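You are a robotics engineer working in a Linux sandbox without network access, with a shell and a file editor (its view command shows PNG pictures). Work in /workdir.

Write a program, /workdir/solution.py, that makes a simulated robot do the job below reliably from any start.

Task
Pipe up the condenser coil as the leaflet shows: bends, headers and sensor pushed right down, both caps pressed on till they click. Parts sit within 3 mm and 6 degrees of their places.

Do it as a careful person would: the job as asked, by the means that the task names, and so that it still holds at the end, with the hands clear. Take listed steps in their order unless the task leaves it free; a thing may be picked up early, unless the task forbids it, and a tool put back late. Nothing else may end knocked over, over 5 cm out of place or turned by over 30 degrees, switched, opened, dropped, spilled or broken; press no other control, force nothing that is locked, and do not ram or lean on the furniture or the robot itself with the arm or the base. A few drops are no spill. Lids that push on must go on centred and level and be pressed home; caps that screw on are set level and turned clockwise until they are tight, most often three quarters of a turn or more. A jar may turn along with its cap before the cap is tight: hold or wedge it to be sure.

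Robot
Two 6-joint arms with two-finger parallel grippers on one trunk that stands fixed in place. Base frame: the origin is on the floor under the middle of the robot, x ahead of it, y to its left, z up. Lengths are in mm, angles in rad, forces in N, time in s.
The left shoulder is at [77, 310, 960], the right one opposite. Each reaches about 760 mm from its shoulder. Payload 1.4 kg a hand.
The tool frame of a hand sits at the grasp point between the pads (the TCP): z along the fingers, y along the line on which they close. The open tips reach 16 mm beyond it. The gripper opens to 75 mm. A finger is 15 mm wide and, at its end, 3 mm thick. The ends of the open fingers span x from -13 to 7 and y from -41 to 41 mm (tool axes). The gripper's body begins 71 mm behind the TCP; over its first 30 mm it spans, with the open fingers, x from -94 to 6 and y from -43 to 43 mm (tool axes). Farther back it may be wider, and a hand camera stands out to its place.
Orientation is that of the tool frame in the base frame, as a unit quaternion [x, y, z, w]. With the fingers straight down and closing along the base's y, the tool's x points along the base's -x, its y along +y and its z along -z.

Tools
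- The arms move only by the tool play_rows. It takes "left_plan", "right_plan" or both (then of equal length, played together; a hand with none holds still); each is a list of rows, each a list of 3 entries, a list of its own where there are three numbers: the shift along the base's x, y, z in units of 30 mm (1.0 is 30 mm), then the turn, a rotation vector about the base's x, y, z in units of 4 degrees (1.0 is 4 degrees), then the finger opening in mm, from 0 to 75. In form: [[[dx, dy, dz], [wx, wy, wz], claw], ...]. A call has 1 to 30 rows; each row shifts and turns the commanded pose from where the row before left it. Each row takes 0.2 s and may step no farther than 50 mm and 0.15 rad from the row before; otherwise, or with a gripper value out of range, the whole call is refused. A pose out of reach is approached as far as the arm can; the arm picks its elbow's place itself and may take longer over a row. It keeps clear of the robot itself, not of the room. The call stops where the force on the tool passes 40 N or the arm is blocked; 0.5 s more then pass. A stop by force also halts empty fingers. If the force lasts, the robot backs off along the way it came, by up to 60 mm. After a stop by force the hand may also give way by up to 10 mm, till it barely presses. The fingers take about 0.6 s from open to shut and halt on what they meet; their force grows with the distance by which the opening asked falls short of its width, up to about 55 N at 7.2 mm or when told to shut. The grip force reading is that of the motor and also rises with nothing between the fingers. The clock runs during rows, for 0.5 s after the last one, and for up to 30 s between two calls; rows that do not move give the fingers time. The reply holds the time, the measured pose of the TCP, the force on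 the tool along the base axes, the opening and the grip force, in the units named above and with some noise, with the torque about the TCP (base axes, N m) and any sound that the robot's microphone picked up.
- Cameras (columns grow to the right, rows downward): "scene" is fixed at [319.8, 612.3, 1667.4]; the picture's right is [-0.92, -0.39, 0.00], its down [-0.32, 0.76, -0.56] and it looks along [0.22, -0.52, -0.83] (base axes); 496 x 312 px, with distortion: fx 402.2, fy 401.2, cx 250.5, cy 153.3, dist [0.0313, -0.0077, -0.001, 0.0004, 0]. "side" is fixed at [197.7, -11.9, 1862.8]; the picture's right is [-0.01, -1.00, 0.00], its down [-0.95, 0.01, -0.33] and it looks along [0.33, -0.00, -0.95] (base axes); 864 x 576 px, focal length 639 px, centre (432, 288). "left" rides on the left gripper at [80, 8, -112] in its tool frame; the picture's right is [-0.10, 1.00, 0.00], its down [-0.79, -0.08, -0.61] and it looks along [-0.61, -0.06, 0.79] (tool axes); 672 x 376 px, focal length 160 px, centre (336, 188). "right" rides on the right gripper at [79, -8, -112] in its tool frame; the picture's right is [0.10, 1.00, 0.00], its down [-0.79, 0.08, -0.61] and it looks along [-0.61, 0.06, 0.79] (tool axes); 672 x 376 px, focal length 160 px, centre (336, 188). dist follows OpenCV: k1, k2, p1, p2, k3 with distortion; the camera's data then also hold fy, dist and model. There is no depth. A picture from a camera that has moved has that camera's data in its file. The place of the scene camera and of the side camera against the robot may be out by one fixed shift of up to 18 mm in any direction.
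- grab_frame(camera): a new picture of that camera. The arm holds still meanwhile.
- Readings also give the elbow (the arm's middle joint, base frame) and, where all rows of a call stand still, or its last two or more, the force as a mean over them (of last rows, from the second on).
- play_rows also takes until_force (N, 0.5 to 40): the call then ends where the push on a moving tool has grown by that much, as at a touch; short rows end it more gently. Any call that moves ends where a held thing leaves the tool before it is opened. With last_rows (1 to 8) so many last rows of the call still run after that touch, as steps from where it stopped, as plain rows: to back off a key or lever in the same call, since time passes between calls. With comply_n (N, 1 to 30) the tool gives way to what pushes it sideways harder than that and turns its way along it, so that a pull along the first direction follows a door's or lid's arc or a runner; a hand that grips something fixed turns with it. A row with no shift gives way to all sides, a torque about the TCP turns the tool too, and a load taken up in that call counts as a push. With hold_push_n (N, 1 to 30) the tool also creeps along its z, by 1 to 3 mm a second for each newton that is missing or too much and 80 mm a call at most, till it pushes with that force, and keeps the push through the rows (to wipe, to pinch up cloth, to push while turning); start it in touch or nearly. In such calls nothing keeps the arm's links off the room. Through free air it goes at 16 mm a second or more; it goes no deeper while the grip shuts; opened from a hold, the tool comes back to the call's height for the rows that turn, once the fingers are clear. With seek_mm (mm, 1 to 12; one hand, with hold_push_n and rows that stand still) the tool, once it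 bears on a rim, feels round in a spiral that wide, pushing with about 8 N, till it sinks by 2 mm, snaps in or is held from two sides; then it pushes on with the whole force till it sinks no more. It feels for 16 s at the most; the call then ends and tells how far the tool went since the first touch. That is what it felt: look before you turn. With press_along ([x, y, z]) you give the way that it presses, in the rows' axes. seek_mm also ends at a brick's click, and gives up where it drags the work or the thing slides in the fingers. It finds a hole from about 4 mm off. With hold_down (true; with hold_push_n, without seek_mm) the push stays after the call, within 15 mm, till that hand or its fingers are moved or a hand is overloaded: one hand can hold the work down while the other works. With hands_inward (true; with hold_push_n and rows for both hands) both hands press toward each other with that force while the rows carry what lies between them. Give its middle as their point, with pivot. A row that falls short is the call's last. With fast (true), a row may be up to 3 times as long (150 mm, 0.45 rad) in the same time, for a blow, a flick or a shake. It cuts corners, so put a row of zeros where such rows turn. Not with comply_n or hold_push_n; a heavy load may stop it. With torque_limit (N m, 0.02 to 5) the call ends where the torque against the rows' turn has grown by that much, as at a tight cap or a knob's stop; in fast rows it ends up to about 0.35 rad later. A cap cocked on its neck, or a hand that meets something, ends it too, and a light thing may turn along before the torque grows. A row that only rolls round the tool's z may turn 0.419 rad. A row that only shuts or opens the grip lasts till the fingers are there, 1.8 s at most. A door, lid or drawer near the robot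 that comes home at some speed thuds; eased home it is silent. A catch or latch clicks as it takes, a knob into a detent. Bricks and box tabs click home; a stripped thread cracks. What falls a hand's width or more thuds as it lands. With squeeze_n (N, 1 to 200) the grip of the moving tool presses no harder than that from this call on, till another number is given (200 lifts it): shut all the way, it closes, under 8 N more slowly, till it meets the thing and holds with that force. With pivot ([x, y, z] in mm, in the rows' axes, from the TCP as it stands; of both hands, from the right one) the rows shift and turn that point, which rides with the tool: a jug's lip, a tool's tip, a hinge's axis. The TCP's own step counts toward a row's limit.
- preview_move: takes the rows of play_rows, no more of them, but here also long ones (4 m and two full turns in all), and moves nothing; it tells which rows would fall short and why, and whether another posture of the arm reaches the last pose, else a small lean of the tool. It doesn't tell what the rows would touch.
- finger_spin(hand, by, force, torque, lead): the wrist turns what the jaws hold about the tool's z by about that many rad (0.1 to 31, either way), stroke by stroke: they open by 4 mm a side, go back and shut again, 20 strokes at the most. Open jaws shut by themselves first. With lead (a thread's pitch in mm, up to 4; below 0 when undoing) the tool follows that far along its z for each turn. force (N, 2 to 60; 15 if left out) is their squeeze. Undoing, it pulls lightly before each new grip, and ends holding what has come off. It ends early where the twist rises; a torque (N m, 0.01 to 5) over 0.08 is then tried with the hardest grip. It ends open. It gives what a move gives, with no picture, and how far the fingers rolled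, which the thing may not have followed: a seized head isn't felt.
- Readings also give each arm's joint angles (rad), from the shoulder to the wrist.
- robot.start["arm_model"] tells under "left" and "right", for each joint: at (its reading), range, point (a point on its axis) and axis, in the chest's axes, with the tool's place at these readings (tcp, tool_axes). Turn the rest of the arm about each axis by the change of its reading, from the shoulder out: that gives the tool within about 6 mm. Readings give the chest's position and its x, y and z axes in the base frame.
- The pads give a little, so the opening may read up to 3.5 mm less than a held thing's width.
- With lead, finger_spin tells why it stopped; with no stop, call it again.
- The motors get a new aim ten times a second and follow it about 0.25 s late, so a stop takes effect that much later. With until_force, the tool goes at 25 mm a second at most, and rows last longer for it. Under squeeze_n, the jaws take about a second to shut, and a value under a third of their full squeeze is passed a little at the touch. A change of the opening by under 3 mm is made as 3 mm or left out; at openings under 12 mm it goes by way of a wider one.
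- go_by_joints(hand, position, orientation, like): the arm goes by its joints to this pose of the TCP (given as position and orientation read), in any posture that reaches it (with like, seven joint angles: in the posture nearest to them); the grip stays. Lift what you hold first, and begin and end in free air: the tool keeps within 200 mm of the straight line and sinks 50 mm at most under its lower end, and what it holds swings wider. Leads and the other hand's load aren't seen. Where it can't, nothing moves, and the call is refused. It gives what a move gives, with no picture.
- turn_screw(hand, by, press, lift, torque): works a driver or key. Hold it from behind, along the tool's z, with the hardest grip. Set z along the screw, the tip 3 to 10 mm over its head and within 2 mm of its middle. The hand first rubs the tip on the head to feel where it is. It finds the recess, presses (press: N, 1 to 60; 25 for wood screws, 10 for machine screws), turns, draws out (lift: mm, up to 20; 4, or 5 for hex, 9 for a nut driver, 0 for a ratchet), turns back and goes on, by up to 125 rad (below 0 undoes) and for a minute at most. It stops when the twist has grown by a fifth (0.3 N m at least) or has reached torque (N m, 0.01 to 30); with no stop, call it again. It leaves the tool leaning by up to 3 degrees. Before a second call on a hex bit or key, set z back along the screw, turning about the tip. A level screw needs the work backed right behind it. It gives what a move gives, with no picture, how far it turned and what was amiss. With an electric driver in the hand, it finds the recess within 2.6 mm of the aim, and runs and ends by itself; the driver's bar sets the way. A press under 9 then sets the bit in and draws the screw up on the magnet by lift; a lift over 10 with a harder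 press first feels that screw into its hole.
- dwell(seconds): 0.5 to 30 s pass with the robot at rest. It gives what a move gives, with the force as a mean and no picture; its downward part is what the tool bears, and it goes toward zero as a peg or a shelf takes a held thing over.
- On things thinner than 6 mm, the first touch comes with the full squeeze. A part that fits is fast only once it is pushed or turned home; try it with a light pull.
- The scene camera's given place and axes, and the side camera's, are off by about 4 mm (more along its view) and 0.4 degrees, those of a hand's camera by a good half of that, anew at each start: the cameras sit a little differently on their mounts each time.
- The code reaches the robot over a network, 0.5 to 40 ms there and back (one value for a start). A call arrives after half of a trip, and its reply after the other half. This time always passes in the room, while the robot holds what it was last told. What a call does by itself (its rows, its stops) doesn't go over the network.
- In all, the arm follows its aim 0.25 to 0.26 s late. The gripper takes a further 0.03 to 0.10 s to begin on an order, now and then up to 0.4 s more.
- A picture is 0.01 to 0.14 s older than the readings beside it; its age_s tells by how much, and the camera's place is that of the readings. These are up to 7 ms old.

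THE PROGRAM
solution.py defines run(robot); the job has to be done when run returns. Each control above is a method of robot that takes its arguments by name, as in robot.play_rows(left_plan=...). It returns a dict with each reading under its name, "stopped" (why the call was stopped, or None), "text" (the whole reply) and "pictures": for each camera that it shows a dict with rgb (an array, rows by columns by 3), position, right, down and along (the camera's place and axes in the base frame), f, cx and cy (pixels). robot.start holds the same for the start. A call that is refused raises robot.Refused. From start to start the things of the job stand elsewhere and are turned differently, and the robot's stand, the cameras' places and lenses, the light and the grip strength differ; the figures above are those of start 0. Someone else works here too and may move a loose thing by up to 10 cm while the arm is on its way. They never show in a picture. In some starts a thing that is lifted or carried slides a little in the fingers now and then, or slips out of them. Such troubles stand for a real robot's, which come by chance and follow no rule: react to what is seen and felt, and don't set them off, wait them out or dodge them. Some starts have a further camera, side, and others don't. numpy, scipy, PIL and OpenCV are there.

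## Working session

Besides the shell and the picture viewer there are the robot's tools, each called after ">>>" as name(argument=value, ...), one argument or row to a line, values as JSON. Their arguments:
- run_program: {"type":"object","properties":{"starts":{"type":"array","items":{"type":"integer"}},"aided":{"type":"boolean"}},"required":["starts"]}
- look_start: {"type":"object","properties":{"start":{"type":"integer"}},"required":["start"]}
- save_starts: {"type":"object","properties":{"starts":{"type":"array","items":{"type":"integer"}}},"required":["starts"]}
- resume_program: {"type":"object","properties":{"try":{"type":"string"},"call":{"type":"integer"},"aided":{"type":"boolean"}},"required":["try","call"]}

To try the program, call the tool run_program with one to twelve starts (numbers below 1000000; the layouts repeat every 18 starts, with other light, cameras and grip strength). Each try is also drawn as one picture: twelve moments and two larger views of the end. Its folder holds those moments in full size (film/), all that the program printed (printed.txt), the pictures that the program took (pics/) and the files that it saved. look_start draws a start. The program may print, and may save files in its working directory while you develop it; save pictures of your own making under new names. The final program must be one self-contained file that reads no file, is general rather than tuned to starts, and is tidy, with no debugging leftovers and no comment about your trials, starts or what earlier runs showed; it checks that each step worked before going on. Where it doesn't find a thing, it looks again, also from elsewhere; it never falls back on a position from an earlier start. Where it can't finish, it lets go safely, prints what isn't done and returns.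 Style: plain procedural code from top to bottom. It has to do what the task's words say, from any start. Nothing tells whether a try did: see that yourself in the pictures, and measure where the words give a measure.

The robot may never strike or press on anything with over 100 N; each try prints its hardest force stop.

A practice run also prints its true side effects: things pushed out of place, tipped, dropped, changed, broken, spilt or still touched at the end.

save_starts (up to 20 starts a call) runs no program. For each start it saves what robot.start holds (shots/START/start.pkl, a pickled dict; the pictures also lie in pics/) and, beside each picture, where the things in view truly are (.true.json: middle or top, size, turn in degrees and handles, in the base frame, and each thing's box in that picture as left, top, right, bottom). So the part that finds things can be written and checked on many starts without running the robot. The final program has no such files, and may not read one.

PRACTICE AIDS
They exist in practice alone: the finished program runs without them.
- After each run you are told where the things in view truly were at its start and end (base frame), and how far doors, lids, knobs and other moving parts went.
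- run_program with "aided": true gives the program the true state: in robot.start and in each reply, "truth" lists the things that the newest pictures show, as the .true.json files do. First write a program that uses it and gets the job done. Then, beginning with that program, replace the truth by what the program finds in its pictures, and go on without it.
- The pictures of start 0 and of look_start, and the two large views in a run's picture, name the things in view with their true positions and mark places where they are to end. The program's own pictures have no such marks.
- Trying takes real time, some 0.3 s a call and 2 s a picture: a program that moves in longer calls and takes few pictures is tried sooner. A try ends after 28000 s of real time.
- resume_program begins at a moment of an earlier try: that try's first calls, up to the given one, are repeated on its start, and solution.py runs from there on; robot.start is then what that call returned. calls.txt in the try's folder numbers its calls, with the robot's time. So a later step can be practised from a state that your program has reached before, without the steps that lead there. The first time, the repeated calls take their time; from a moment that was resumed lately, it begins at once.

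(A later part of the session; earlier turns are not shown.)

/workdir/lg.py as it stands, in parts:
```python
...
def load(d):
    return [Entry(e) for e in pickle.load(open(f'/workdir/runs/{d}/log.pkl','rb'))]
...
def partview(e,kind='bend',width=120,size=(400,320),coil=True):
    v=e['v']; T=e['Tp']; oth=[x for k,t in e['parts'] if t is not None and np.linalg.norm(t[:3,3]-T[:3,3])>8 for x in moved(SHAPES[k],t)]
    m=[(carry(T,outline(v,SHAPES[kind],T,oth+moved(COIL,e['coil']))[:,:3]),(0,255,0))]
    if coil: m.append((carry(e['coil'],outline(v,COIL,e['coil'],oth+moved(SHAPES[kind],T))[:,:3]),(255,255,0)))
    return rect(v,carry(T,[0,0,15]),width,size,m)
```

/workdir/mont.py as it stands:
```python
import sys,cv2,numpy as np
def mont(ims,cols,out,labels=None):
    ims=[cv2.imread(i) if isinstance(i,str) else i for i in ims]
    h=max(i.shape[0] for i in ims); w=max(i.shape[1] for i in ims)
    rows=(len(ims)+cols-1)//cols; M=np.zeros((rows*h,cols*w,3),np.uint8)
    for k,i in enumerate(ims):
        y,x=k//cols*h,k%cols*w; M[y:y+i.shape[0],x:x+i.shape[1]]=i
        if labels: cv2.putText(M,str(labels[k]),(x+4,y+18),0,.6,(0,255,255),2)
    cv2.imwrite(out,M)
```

>>> run_program(
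  starts=[217,224,226],
  aided=true,
)

```text
start 217: the program ran to its end; ended at 2266 s after 872 calls; force stops 0; side effects: none; picture: runs/028_start217/film.png
truly, at the start (base frame, mm): copper coil bend middle [464.0, 195.0, 766.0], turned -2.0 degrees; copper coil bend middle [462.0, 153.0, 766.0], turned -2.0 degrees; copper coil bend middle [461.0, 111.0, 766.0], turned -2.0 degrees; copper coil bend middle [460.0, 69.0, 766.0], turned -2.0 degrees; copper coil bend middle [459.0, 27.0, 766.0], turned -2.0 degrees; copper coil bend middle [458.0, -15.0, 766.0], turned -2.0 degrees; copper coil bend middle [457.0, -57.0, 766.0], turned -2.0 degrees; copper coil bend middle [455.0, -99.0, 766.0], turned -2.0 degrees; copper coil bend middle [454.0, -141.0, 766.0], turned -2.0 degrees; copper coil bend middle [422.0, -255.0, 761.0], turned 59.0 degrees; inlet header middle [629.0, 277.0, 793.0], turned -27.0 degrees; outlet header middle [643.0, -254.0, 793.0], turned 2.0 degrees; yellow coil sensor middle [513.0, -315.0, 767.0], turned -144.0 degrees; red header cap middle [726.0, 407.0, 749.0], turned 99.0 degrees; blue header cap middle [575.0, -410.0, 749.0], turned 81.0 degrees; sensor holder block middle [570.0, -345.0, 747.0], turned -90.0 degrees
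truly, at the end (base frame, mm): copper coil bend middle [638.0, 85.0, 862.0], turned 90.0 degrees; copper coil bend middle [462.0, 153.0, 766.0], turned -2.0 degrees; copper coil bend middle [461.0, 111.0, 766.0], turned -2.0 degrees; copper coil bend middle [460.0, 69.0, 766.0], turned -2.0 degrees; copper coil bend middle [459.0, 27.0, 766.0], turned -2.0 degrees; copper coil bend middle [458.0, -15.0, 766.0], turned -2.0 degrees; copper coil bend middle [456.0, -57.0, 766.0], turned -2.0 degrees; copper coil bend middle [455.0, -99.0, 766.0], turned -2.0 degrees; copper coil bend middle [454.0, -141.0, 766.0], turned -2.0 degrees; copper coil bend middle [422.0, -255.0, 761.0], turned 59.0 degrees; inlet header middle [629.0, 277.0, 793.0], turned -27.0 degrees; outlet header middle [643.0, -254.0, 793.0], turned 2.0 degrees; yellow coil sensor middle [594.0, -239.0, 763.0], turned -1.0 degrees; red header cap middle [726.0, 407.0, 749.0], turned 99.0 degrees; blue header cap middle [575.0, -410.0, 749.0], turned 81.0 degrees; sensor holder block middle [570.0, -345.0, 747.0], turned -90.0 degrees
DROP bend 9 26 [510. 200. 881.] 106.0
bend: a move was stopped 106.0 ['heard: thud']
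bend: a move was stopped 395.2 []
bend: the part could not be lifted 617.6 []
DROP sensor 6 13 [ 623. -245.  857.] 943.8
sensor: a move was stopped 943.8 []
sensor: the part is out of reach 1092.3 []
sensor: the part is out of reach 1239.2 []
sensor: the part is out of reach 1384.7 []
sensor: the part is out of reach 1526.9 []
sensor: the part is out of reach 1671.9 []
sensor: the part is out of reach 1819.7 []
sensor: the part is out of reach 1966.3 []
sensor: the part is out of reach 2110.9 []
sensor: the part is out of reach 2257.5 []
done 10 2266.1

start 224: the program ran to its end; ended at 1909 s after 702 calls; force stops 0; side effects: none; picture: runs/028_start224/film.png
truly, at the start (base frame, mm): copper coil bend middle [500.0, 173.0, 766.0], turned -4.0 degrees; copper coil bend middle [497.0, 131.0, 766.0], turned -4.0 degrees; copper coil bend middle [494.0, 89.0, 766.0], turned -4.0 degrees; copper coil bend middle [492.0, 47.0, 766.0], turned -4.0 degrees; copper coil bend middle [489.0, 5.0, 766.0], turned -4.0 degrees; copper coil bend middle [486.0, -37.0, 766.0], turned -4.0 degrees; copper coil bend middle [483.0, -79.0, 766.0], turned -4.0 degrees; copper coil bend middle [481.0, -121.0, 766.0], turned -4.0 degrees; copper coil bend middle [478.0, -163.0, 766.0], turned -4.0 degrees; copper coil bend middle [475.0, -204.0, 766.0], turned -4.0 degrees; inlet header middle [774.0, 341.0, 793.0], turned -15.0 degrees; outlet header middle [677.0, -211.0, 793.0], turned -1.0 degrees; yellow coil sensor middle [567.0, -277.0, 767.0], turned 10.0 degrees; red header cap middle [605.0, 312.0, 749.0], turned 125.0 degrees; blue header cap middle [710.0, -333.0, 749.0], turned -111.0 degrees
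truly, at the end (base frame, mm): copper coil bend middle [556.0, 188.0, 752.0], turned 50.0 degrees; copper coil bend middle [688.0, 135.0, 862.0], turned 90.0 degrees; copper coil bend middle [493.0, 89.0, 766.0], turned -3.0 degrees; copper coil bend middle [490.0, 47.0, 766.0], turned -3.0 degrees; copper coil bend middle [487.0, 5.0, 766.0], turned -3.0 degrees; copper coil bend middle [485.0, -37.0, 766.0], turned -3.0 degrees; copper coil bend middle [483.0, -79.0, 766.0], turned -3.0 degrees; copper coil bend middle [480.0, -120.0, 766.0], turned -3.0 degrees; copper coil bend middle [478.0, -162.0, 766.0], turned -3.0 degrees; copper coil bend middle [475.0, -204.0, 766.0], turned -3.0 degrees; inlet header middle [774.0, 341.0, 793.0], turned -15.0 degrees; outlet header middle [677.0, -211.0, 793.0], turned -1.0 degrees; yellow coil sensor middle [691.0, -177.0, 748.0], turned -98.0 degrees; red header cap middle [605.0, 312.0, 749.0], turned 125.0 degrees; blue header cap middle [710.0, -333.0, 749.0], turned -111.0 degrees; sensor holder block middle [620.0, -295.0, 747.0], turned -90.0 degrees
DROP bend 10 29 [571. 191. 839.] 104.0
bend: a move was stopped 104.0 []
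DROP sensor 7 13 [ 679. -186.  865.] 365.0
sensor: a move was stopped 365.0 ['heard: thud']
sensor: the part is out of reach 539.5 ['heard: thud']
sensor: the part is out of reach 711.0 ['heard: thud']
sensor: the part is out of reach 880.7 ['heard: thud']
sensor: the part is out of reach 1050.2 ['heard: thud']
sensor: the part is out of reach 1220.6 ['heard: thud']
sensor: the part is out of reach 1386.9 ['heard: thud']
sensor: the part is out of reach 1555.3 ['heard: thud']
sensor: the part is out of reach 1726.9 ['heard: thud']
sensor: the part is out of reach 1898.7 ['heard: thud']
done 10 1908.5

start 226: the program ran to its end; ended at 1722 s after 668 calls; force stops 0; side effects: none; picture: runs/028_start226/film.png
truly, at the start (base frame, mm): copper coil bend middle [506.0, 180.0, 766.0], turned 3.0 degrees; copper coil bend middle [508.0, 138.0, 766.0], turned 3.0 degrees; copper coil bend middle [510.0, 96.0, 766.0], turned 3.0 degrees; copper coil bend middle [512.0, 54.0, 766.0], turned 3.0 degrees; copper coil bend middle [515.0, 12.0, 766.0], turned 3.0 degrees; copper coil bend middle [517.0, -30.0, 766.0], turned 3.0 degrees; copper coil bend middle [519.0, -72.0, 766.0], turned 3.0 degrees; copper coil bend middle [521.0, -114.0, 766.0], turned 3.0 degrees; copper coil bend middle [523.0, -156.0, 766.0], turned 3.0 degrees; copper coil bend middle [525.0, -197.0, 766.0], turned 3.0 degrees; inlet header middle [655.0, 273.0, 793.0], turned -7.0 degrees; outlet header middle [718.0, -252.0, 793.0], turned 2.0 degrees; yellow coil sensor middle [458.0, -277.0, 767.0], turned 98.0 degrees; red header cap middle [516.0, 331.0, 749.0], turned 67.0 degrees; blue header cap middle [562.0, -337.0, 749.0], turned 71.0 degrees; bend holder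 block middle [516.0, -9.0, 747.0], turned -87.0 degrees
truly, at the end (base frame, mm): copper coil bend middle [582.0, 123.0, 749.0], turned -58.0 degrees; copper coil bend middle [688.0, 85.0, 862.0], turned 91.0 degrees; copper coil bend middle [510.0, 96.0, 766.0], turned 3.0 degrees; copper coil bend middle [512.0, 54.0, 766.0], turned 3.0 degrees; copper coil bend middle [514.0, 12.0, 766.0], turned 3.0 degrees; copper coil bend middle [516.0, -30.0, 766.0], turned 3.0 degrees; copper coil bend middle [518.0, -72.0, 766.0], turned 3.0 degrees; copper coil bend middle [520.0, -114.0, 766.0], turned 3.0 degrees; copper coil bend middle [523.0, -156.0, 766.0], turned 3.0 degrees; copper coil bend middle [525.0, -198.0, 766.0], turned 3.0 degrees; inlet header middle [655.0, 273.0, 793.0], turned -7.0 degrees; outlet header middle [718.0, -252.0, 793.0], turned 2.0 degrees; yellow coil sensor middle [889.0, -191.0, 748.0], turned -173.0 degrees; red header cap middle [516.0, 331.0, 749.0], turned 67.0 degrees; blue header cap middle [562.0, -337.0, 749.0], turned 71.0 degrees; sensor holder block middle [620.0, -345.0, 747.0], turned -90.0 degrees
DROP bend 12 27 [578. 147. 871.] 107.9
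bend: a move was stopped 107.9 ['heard: thud']
DROP sensor 10 14 [ 659. -220.  879.] 370.5
sensor: a move was stopped 370.5 []
sensor: the part is not found 519.8 []
sensor: the part is not found 665.1 []
sensor: the part is not found 809.4 []
sensor: the part is not found 954.0 []
sensor: the part is not found 1102.1 []
sensor: the part is not found 1272.3 []
sensor: the part is not found 1417.8 []
sensor: the part is not found 1558.7 []
sensor: the part is not found 1707.9 []
done 10 1722.5
```

```bash
cd /workdir; for s in 217 224 226; do echo == $s; grep -v "settle\|held\|hover\|aside\|sunk\|found\|slid" runs/028_start$s/notes.txt | cut -c1-150 | head -$((s==217?42:24)); done
```

```text
== 217
    survey [] inl 0.58 0.88 out 0.57 0.91 ben 0.69 0.93 ben 0.64 0.86 ben 0.61 0.81 ben 0.61 0.88 ben 0.60 0.79 ben 0.59 0.82 ben 0.59 0.81 ben 0.59 0
PLAN 57s  bend left 74 [482. 198. 746.] lean 0 tilt 42 cant 0 50.8 margin [29. 27.] gap [4. 2.] sight 1.0
    grip 49.2 50.8
DROP bend 9 26 [510. 200. 881.] 106.0
bend: a move was stopped 106.0 ['heard: thud']
    seen bend 3 True 0.17 100 [ 0.09 -0.44  0.42] [-0.27 -0.88]
    seen bend 1 True 0.18 44 [-0.02 -0.17  1.28] [-1.35 -2.02]
    seen bend 1 True 0.27 48 [ 0.    0.12 -1.5 ] [0.84 0.59]
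    seen bend 1 True 0.15 28 [0.15 0.06 1.56] [1.92 0.68]
    survey [('bend', 1)] inl 0.58 0.83 out 0.57 0.85 ben 0.71 0.94 ben 0.64 0.84 ben 0.62 0.85 ben 0.60 0.83 ben 0.60 0.83 ben 0.60 0.84 ben 0.59 0.76
    maybe bend 0.66 [585.25 235.16 747.96]
    stray bend 0.88 592 [573.93 259.33 746.33] [-0.   -1.   -0.01] flat 0.88 589
PLAN 253s VIA bend left -63 [574. 259. 746.] lean 90 tilt 19 cant 6 12.7 margin [19. 19.] gap [2. 2.] sight 0.0
    grip 11.8 12.7
    rest -9.0 [430.  300.  746.4] 90.0
    stood [-5.43 -1.95 -2.83] [ 0.33 57.29]
PLAN 367s VIA bend left 135 [425. 298. 746.] lean 90 tilt -39 cant 0 50.8 margin [40. 40.] gap [2. 2.] sight 1.0
    grip 53.0 50.8
    rest 164.0 [430. 300. 740.] 0.0
bend: a move was stopped 395.2 []
    seen bend 3 True 0.19 112 [ 0.23 -0.06  0.  ] [ 1.72 -1.42]
    seen bend 1 True 0.16 41 [-0.02 -0.09  2.09] [-0.26 -1.29]
    seen bend 1 True 0.28 50 [ 0.05 -0.34 -0.91] [ 0.39 -0.86]
    seen bend 1 True 0.25 42 [ 0.19  0.23 -1.82] [3.28 1.23]
    survey [('bend', 1)] inl 0.58 0.83 out 0.58 0.86 ben 0.71 0.96 ben 0.64 0.87 ben 0.62 0.86 ben 0.61 0.84 ben 0.60 0.84 ben 0.59 0.83 ben 0.59 0.78
    maybe bend 0.7 [430.26 278.34 745.97]
    stray bend 0.88 1004 [403.71 266.3  746.45] [ 0.    1.   -0.02] flat 0.86 977
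PLAN 540s VIA bend left 57 [404. 266. 746.] lean 90 tilt -18 cant 0 50.8 margin [28. 28.] gap [4. 4.] sight 1.0
    grip 49.6 50.8
    rest -12.5 [430.  300.  746.4] 90.0
    stood [-0.78 -1.66 -0.74] [  0.17 -57.29]
PLAN 592s VIA bend left 68 [429. 298. 746.] lean 90 tilt -9 cant 0 50.8 margin [36. 36.] gap [4. 4.] sight 1.0
    grip 49.4 50.8
bend: the part could not be lifted 617.6 []
    seen bend 3 True 0.22 128 [ 0.13 -0.86 -1.41] [ 2.49 -0.4 ]
    seen bend 1 True 0.15 35 [-0.03 -0.05  0.82] [-0.86 -0.82]
    seen bend 1 True 0.32 62 [ 0.14 -0.79 -2.13] [ 0.3 -1.1]
    seen bend 1 True 0.21 34 [ 0.33  0.22 -1.65] [2.62 1.5 ]
    survey [('bend', 1)] inl 0.57 0.83 out 0.58 0.86 ben 0.71 0.94 ben 0.64 0.87 ben 0.62 0.86 ben 0.61 0.84 ben 0.61 0.85 ben 0.59 0.83 ben 0.58 0.84
    maybe bend 0.71 [430.68 282.4  745.58]
    stray bend 0.96 1058 [431.07 308.76 746.68] [-0.   -1.   -0.02] flat 0.95 1051
PLAN 766s VIA bend left 124 [431. 309. 746.] lean 91 tilt -30 cant 0 50.8 margin [46. 46.] gap [2. 2.] sight 1.0
== 224
    survey [] inl 0.54 0.87 out 0.60 0.87 ben 0.64 0.81 ben 0.63 0.75 ben 0.62 0.79 ben 0.62 0.76 ben 0.60 0.80 ben 0.60 0.77 ben 0.60 0.80 ben 0.59 0
PLAN 59s  bend left 72 [513. 176. 747.] lean 0 tilt 52 cant 0 50.8 margin [24. 24.] gap [4. 2.] sight 1.0
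    grip 49.1 50.8
DROP bend 10 29 [571. 191. 839.] 104.0
bend: a move was stopped 104.0 []
    seen bend 1 True 0.34 48 [0.08 0.17 0.15] [0.88 0.32]
    doubtful bend 0.41 0.21 [577.36 202.02 741.34]
    doubtful bend 0.36 0.27 [577.4  201.7  741.68]
    survey [('bend', 1)] inl 0.52 0.81 out 0.60 0.86 ben 0.59 0.83 ben 0.58 0.82 ben 0.57 0.81 ben 0.57 0.82 ben 0.55 0.84 ben 0.54 0.85 ben 0.53 0.83
    maybe bend 0.63 [570.92 186.06 751.55]
    stray bend 0.6 360 [556.92 204.41 757.01] [ 0.27 -0.93 -0.26] flat 0.34 208
    maybe bend 0.26 [695.94 356.7  770.46]
PLAN 260s  bend left 73 [509. 134. 747.] lean 0 tilt 52 cant 0 50.8 margin [33. 23.] gap [4. 2.] sight 1.0
    grip 49.1 50.8
    aim [-1.77  0.41]
    centred [-0.06  0.09  3.08] [-0.28 -0.28] 0.12
    seen bend 1 True 0.95 160 [-0.12 -0.32  0.88] [-0.66 -0.23]
PLAN 333s  sensor right 112 [ 580. -273.  741.] lean 0 tilt 46 cant 0 15.7 margin [70. 26.] gap [8. 8.] sight 1.0
    grip 14.8 15.7
DROP sensor 7 13 [ 679. -186.  865.] 365.0
sensor: a move was stopped 365.0 ['heard: thud']
    seen sensor 3 True 0.17 67 [ 0.03 -0.05  0.89] [-0.32  0.01]
    seen sensor 1 True 0.22 34 [ 0.02  0.09 -2.8 ] [-0.28 -0.32]
    seen sensor 1 True 0.26 32 [-0.    0.02  0.73] [-0.13  0.11]
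== 226
    survey [] inl 0.63 0.89 out 0.57 0.90 ben 0.64 0.88 ben 0.64 0.84 ben 0.63 0.87 ben 0.62 0.82 ben 0.62 0.85 ben 0.62 0.83 ben 0.61 0.87 ben 0.61 0
PLAN 58s  bend left 87 [499. 156. 746.] lean 0 tilt 50 cant 0 50.8 margin [35. 30.] gap [4. 4.] sight 1.0
    grip 49.3 50.8
DROP bend 12 27 [578. 147. 871.] 107.9
bend: a move was stopped 107.9 ['heard: thud']
    seen bend 3 True 0.22 90 [ 0.3   0.3  -3.86] [ 0.69 -0.01]
    seen bend 1 True 0.26 44 [ 0.03  0.1  -4.26] [0.19 0.38]
    seen bend 1 True 0.31 37 [ 0.02 -0.1  -2.21] [-0.25 -0.33]
    seen bend 1 True 0.09 10 [ 0.08  0.07 -1.64] [0.29 0.25]
    doubtful bend 0.43 0.18 [566.94 103.73 743.32]
    doubtful bend 0.37 0.23 [567.93 103.4  742.03]
    survey [('bend', 1)] inl 0.63 0.86 out 0.60 0.87 ben 0.61 0.85 ben 0.60 0.81 ben 0.60 0.85 ben 0.60 0.86 ben 0.58 0.85 ben 0.58 0.85 ben 0.58 0.81
    maybe bend 0.53 [560.95 100.41 754.9 ]
    stray bend 0.37 263 [566.23  98.43 778.31] [ 0.32 -0.13 -0.94] flat 0.34 235
PLAN 252s  bend left 89 [500. 114. 747.] lean 0 tilt 50 cant 0 50.8 margin [39. 29.] gap [4. 4.] sight 1.0
    grip 49.3 50.8
    aim [-1.52  0.49]
    centred [0.18 0.25 6.09] [-0.42 -0.15] 0.38
    pushed [0.12 0.12 2.92] [-0.17  0.16]
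    seen bend 1 True 0.98 171 [-0.07 -0.01  0.82] [-0.42 -1.07]
PLAN 334s  sensor right 112 [ 449. -301.  741.] lean 0 tilt 43 cant 0 15.7 margin [51. 25.] gap [8. 8.] sight 1.0
    grip 14.8 15.7
DROP sensor 10 14 [ 659. -220.  879.] 370.5
sensor: a move was stopped 370.5 []
```

```bash
cd /workdir; cat > t46.py <<'E'
from lg import *
ims=[];names=[]
for a in sys.argv[1:]:
    d,t0,t1,tags=a.split(':'); 
    for e in [e for e in load(d) if float(t0)<=e['time']<=float(t1) and e['tag'] in tags.split(',')][:6]:
        ims.append(partview(e,e['kind'],260 if 'header' in e['kind'] else 140,(300,240),False)); names.append('%s %s %.0f'%(d[-3:],e['tag'],e['time']))
mont(ims,6,'v/a.png',names)
E
python3 t46.py 028_start217:240:254:stray 028_start224:200:252:stray 028_start226:200:253:stray 028_start217:1000:1093:stray 028_start224:400:540:stray 028_start217:367:396:pre,held; grep -v "settle\|held\|hover\|aside\|sunk\|found\|slid\|seen" runs/028_start217/notes.txt | sed -n '33,50p' | cut -c1-150; grep -A12 "PLAN 367\|PLAN 592" runs/028_start217/notes.txt | cut -c1-150
```

```text
    stood [ 0.3  -1.13 -0.62] [ 3.39 -6.21]
PLAN 824s  bend left 100 [432. 296. 740.] lean 0 tilt 52 cant 0 50.8 margin [38. 67.] gap [6. 2.] sight 1.0
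    grip 49.2 50.8
    aim [-1.8   0.62]
    centred [ 1.02 -0.31  4.19] [-0.01  0.09] 1.16
    pushed [ 1.38 -0.4   4.07] [-1.14  0.35]
    pushed [ 1.54 -0.35  4.14] [-0.75  0.05]
    pushed [ 1.51 -0.12  4.26] [-0.79 -0.14]
PLAN 913s  sensor right 114 [ 532. -312.  741.] lean 0 tilt 34 cant 0 15.7 margin [84. 28.] gap [8. 8.] sight 1.0
    grip 14.8 15.7
DROP sensor 6 13 [ 623. -245.  857.] 943.8
sensor: a move was stopped 943.8 []
    doubtful sensor 0.67 0.37 [ 611.44 -243.19  736.55]
    doubtful sensor 0.69 0.39 [ 612.59 -242.24  735.64]
    survey [('sensor', 1)] inl 0.57 0.84 out 0.57 0.84 ben 0.71 0.93 ben 0.64 0.85 ben 0.61 0.86 ben 0.60 0.83 ben 0.60 0.85 ben 0.60 0.83 ben 0.59 0.
    maybe sensor 0.9 [ 612.68 -247.84  765.89]
    stray sensor 0.93 291 [ 612.55 -210.17  764.37] [-0.01  1.   -0.03] flat 0.91 282
sensor: the part is out of reach 1092.3 []
PLAN 367s VIA bend left 135 [425. 298. 746.] lean 90 tilt -39 cant 0 50.8 margin [40. 40.] gap [2. 2.] sight 1.0
    found 0.57 91 [-3.33 -0.34 -2.56  0.01  0.05 -0.  ]
    settle [-0.47 -0.36 -0.95]
    found 0.61 121 [-0.08 -0.23 -0.01  0.    0.02  0.  ]
    settle [ 0.05  0.62 -0.1 ]
    found 0.58 132 [-0.03  0.24  0.3   0.01  0.15  0.  ]
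    aside [0.28 0.35 0.5 ]
    grip 53.0 50.8
    held False [0. 0. 0.] 0.62 132 [ 1.8  -0.15  0.47  0.27  2.26 -0.12] 53.0
    slid 0.62 143 False [1.74 0.36 0.94] [0.23 1.99 0.1 ]
    rest 164.0 [430. 300. 740.] 0.0
    STOP stopped in row 8 (left hand): the held thing left the tool; the commanded pose is now the measured one
bend: a move was stopped 395.2 []
--
PLAN 592s VIA bend left 68 [429. 298. 746.] lean 90 tilt -9 cant 0 50.8 margin [36. 36.] gap [4. 4.] sight 1.0
    found 0.97 179 [0.11 0.23 1.02 0.01 0.05 0.01]
    settle [ 0.71 -1.99  1.05]
    found 0.92 198 [ 0.36  0.    0.37  0.01 -0.12 -0.  ]
    settle [-0.5   1.07  0.35]
    found 0.94 235 [-0.4  -0.05 -0.72  0.03  0.    0.02]
    aside [ 0.89 -0.22  0.53]
    grip 49.4 50.8
    STOP stopped in row 11 (left hand): the held thing left the tool; the commanded pose is now the measured one
bend: the part could not be lifted 617.6 []
    seen bend 3 True 0.22 128 [ 0.13 -0.86 -1.41] [ 2.49 -0.4 ]
    seen bend 1 True 0.15 35 [-0.03 -0.05  0.82] [-0.86 -0.82]
    seen bend 1 True 0.32 62 [ 0.14 -0.79 -2.13] [ 0.3 -1.1]
```

View /workdir/v/a.png

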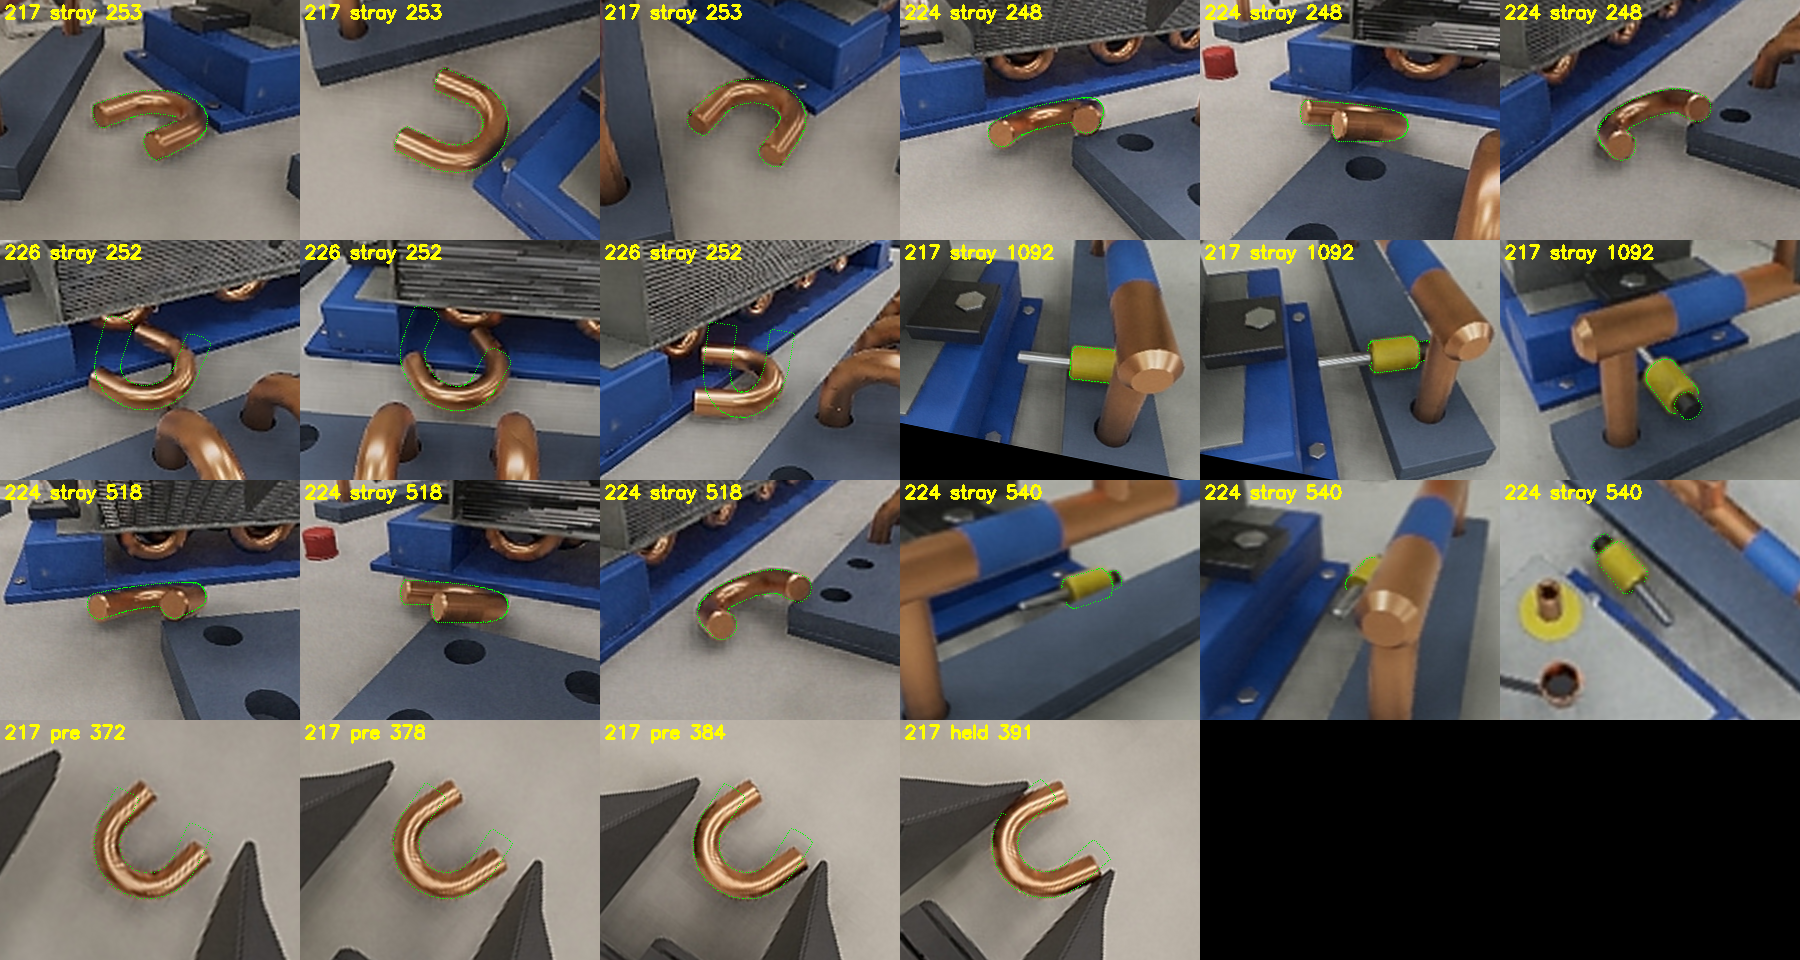

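```bash
cd /workdir; ls; ls p; wc -l p/*.py; cat mk.sh; cat ed.py
```

```text
__pycache__
coil0.json
crop.py
dev0.py
e1.py
e2.py
e3.py
e4.py
e5.py
e6.py
ed.py
kin0.py
ld.py
lg.py
mk.sh
mock.py
mont.py
notes.txt
p
p_old5
p_old6
p_old7
pics
pl.py
plot.py
runs
shots
shp.py
solution.py
src
start0
t1.py
t10.py
t11.py
t12.py
t13.py
t14.py
t15.py
t16.py
t17.py
t18.py
t19.py
t2.py
t20.py
t21.py
t22.py
t23.py
t24.py
t25.py
t26.py
t27.py
t28.py
t29.py
t3.py
t30.py
t31.py
t32.py
t33.py
t34.py
t35.py
t36.py
t37.py
t38.py
t39.py
t4.py
t40.py
t41.py
t42.py
t43.py
t44.py
t45.py
t46.py
t5.py
t6.py
t7.py
t8.py
t9.py
v
a_head.py
b_shapes.py
c_vision.py
d_arm.py
e_move.py
f_survey.py
g_grasp.py
h_work.py
i_rake.py
k_job.py
x1.py
x2.py
x3.py
x4.py
x5.py
x6.py
x7.py
x8.py
x9.py
x9a.py
x_dev.py
x_lib.py
    77 p/a_head.py
    89 p/b_shapes.py
   187 p/c_vision.py
   213 p/d_arm.py
   187 p/e_move.py
   292 p/f_survey.py
   189 p/g_grasp.py
   335 p/h_work.py
   101 p/i_rake.py
   134 p/k_job.py
   112 p/x1.py
    21 p/x2.py
    52 p/x3.py
    58 p/x4.py
    21 p/x5.py
    65 p/x6.py
    10 p/x7.py
    16 p/x8.py
    33 p/x9.py
     1 p/x9a.py
    19 p/x_dev.py
    25 p/x_lib.py
  2237 total
#!/bin/sh
cd /workdir/p && cat [a-w]_*.py "$@" > ../solution.py && python3 -m py_compile ../solution.py
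s=None; name=None
def edit(f):
    global s,name
    if name: open(name,'w').write(s)
    name=f
    if f: s=open(f).read()
def sub(a,b,new):
    global s
    i=s.index(a); j=s.index(b,i) if b else len(s)
    s=s[:i]+new+s[j:]
def rep(a,b):
    global s
    assert a in s,a
    s=s.replace(a,b)
```

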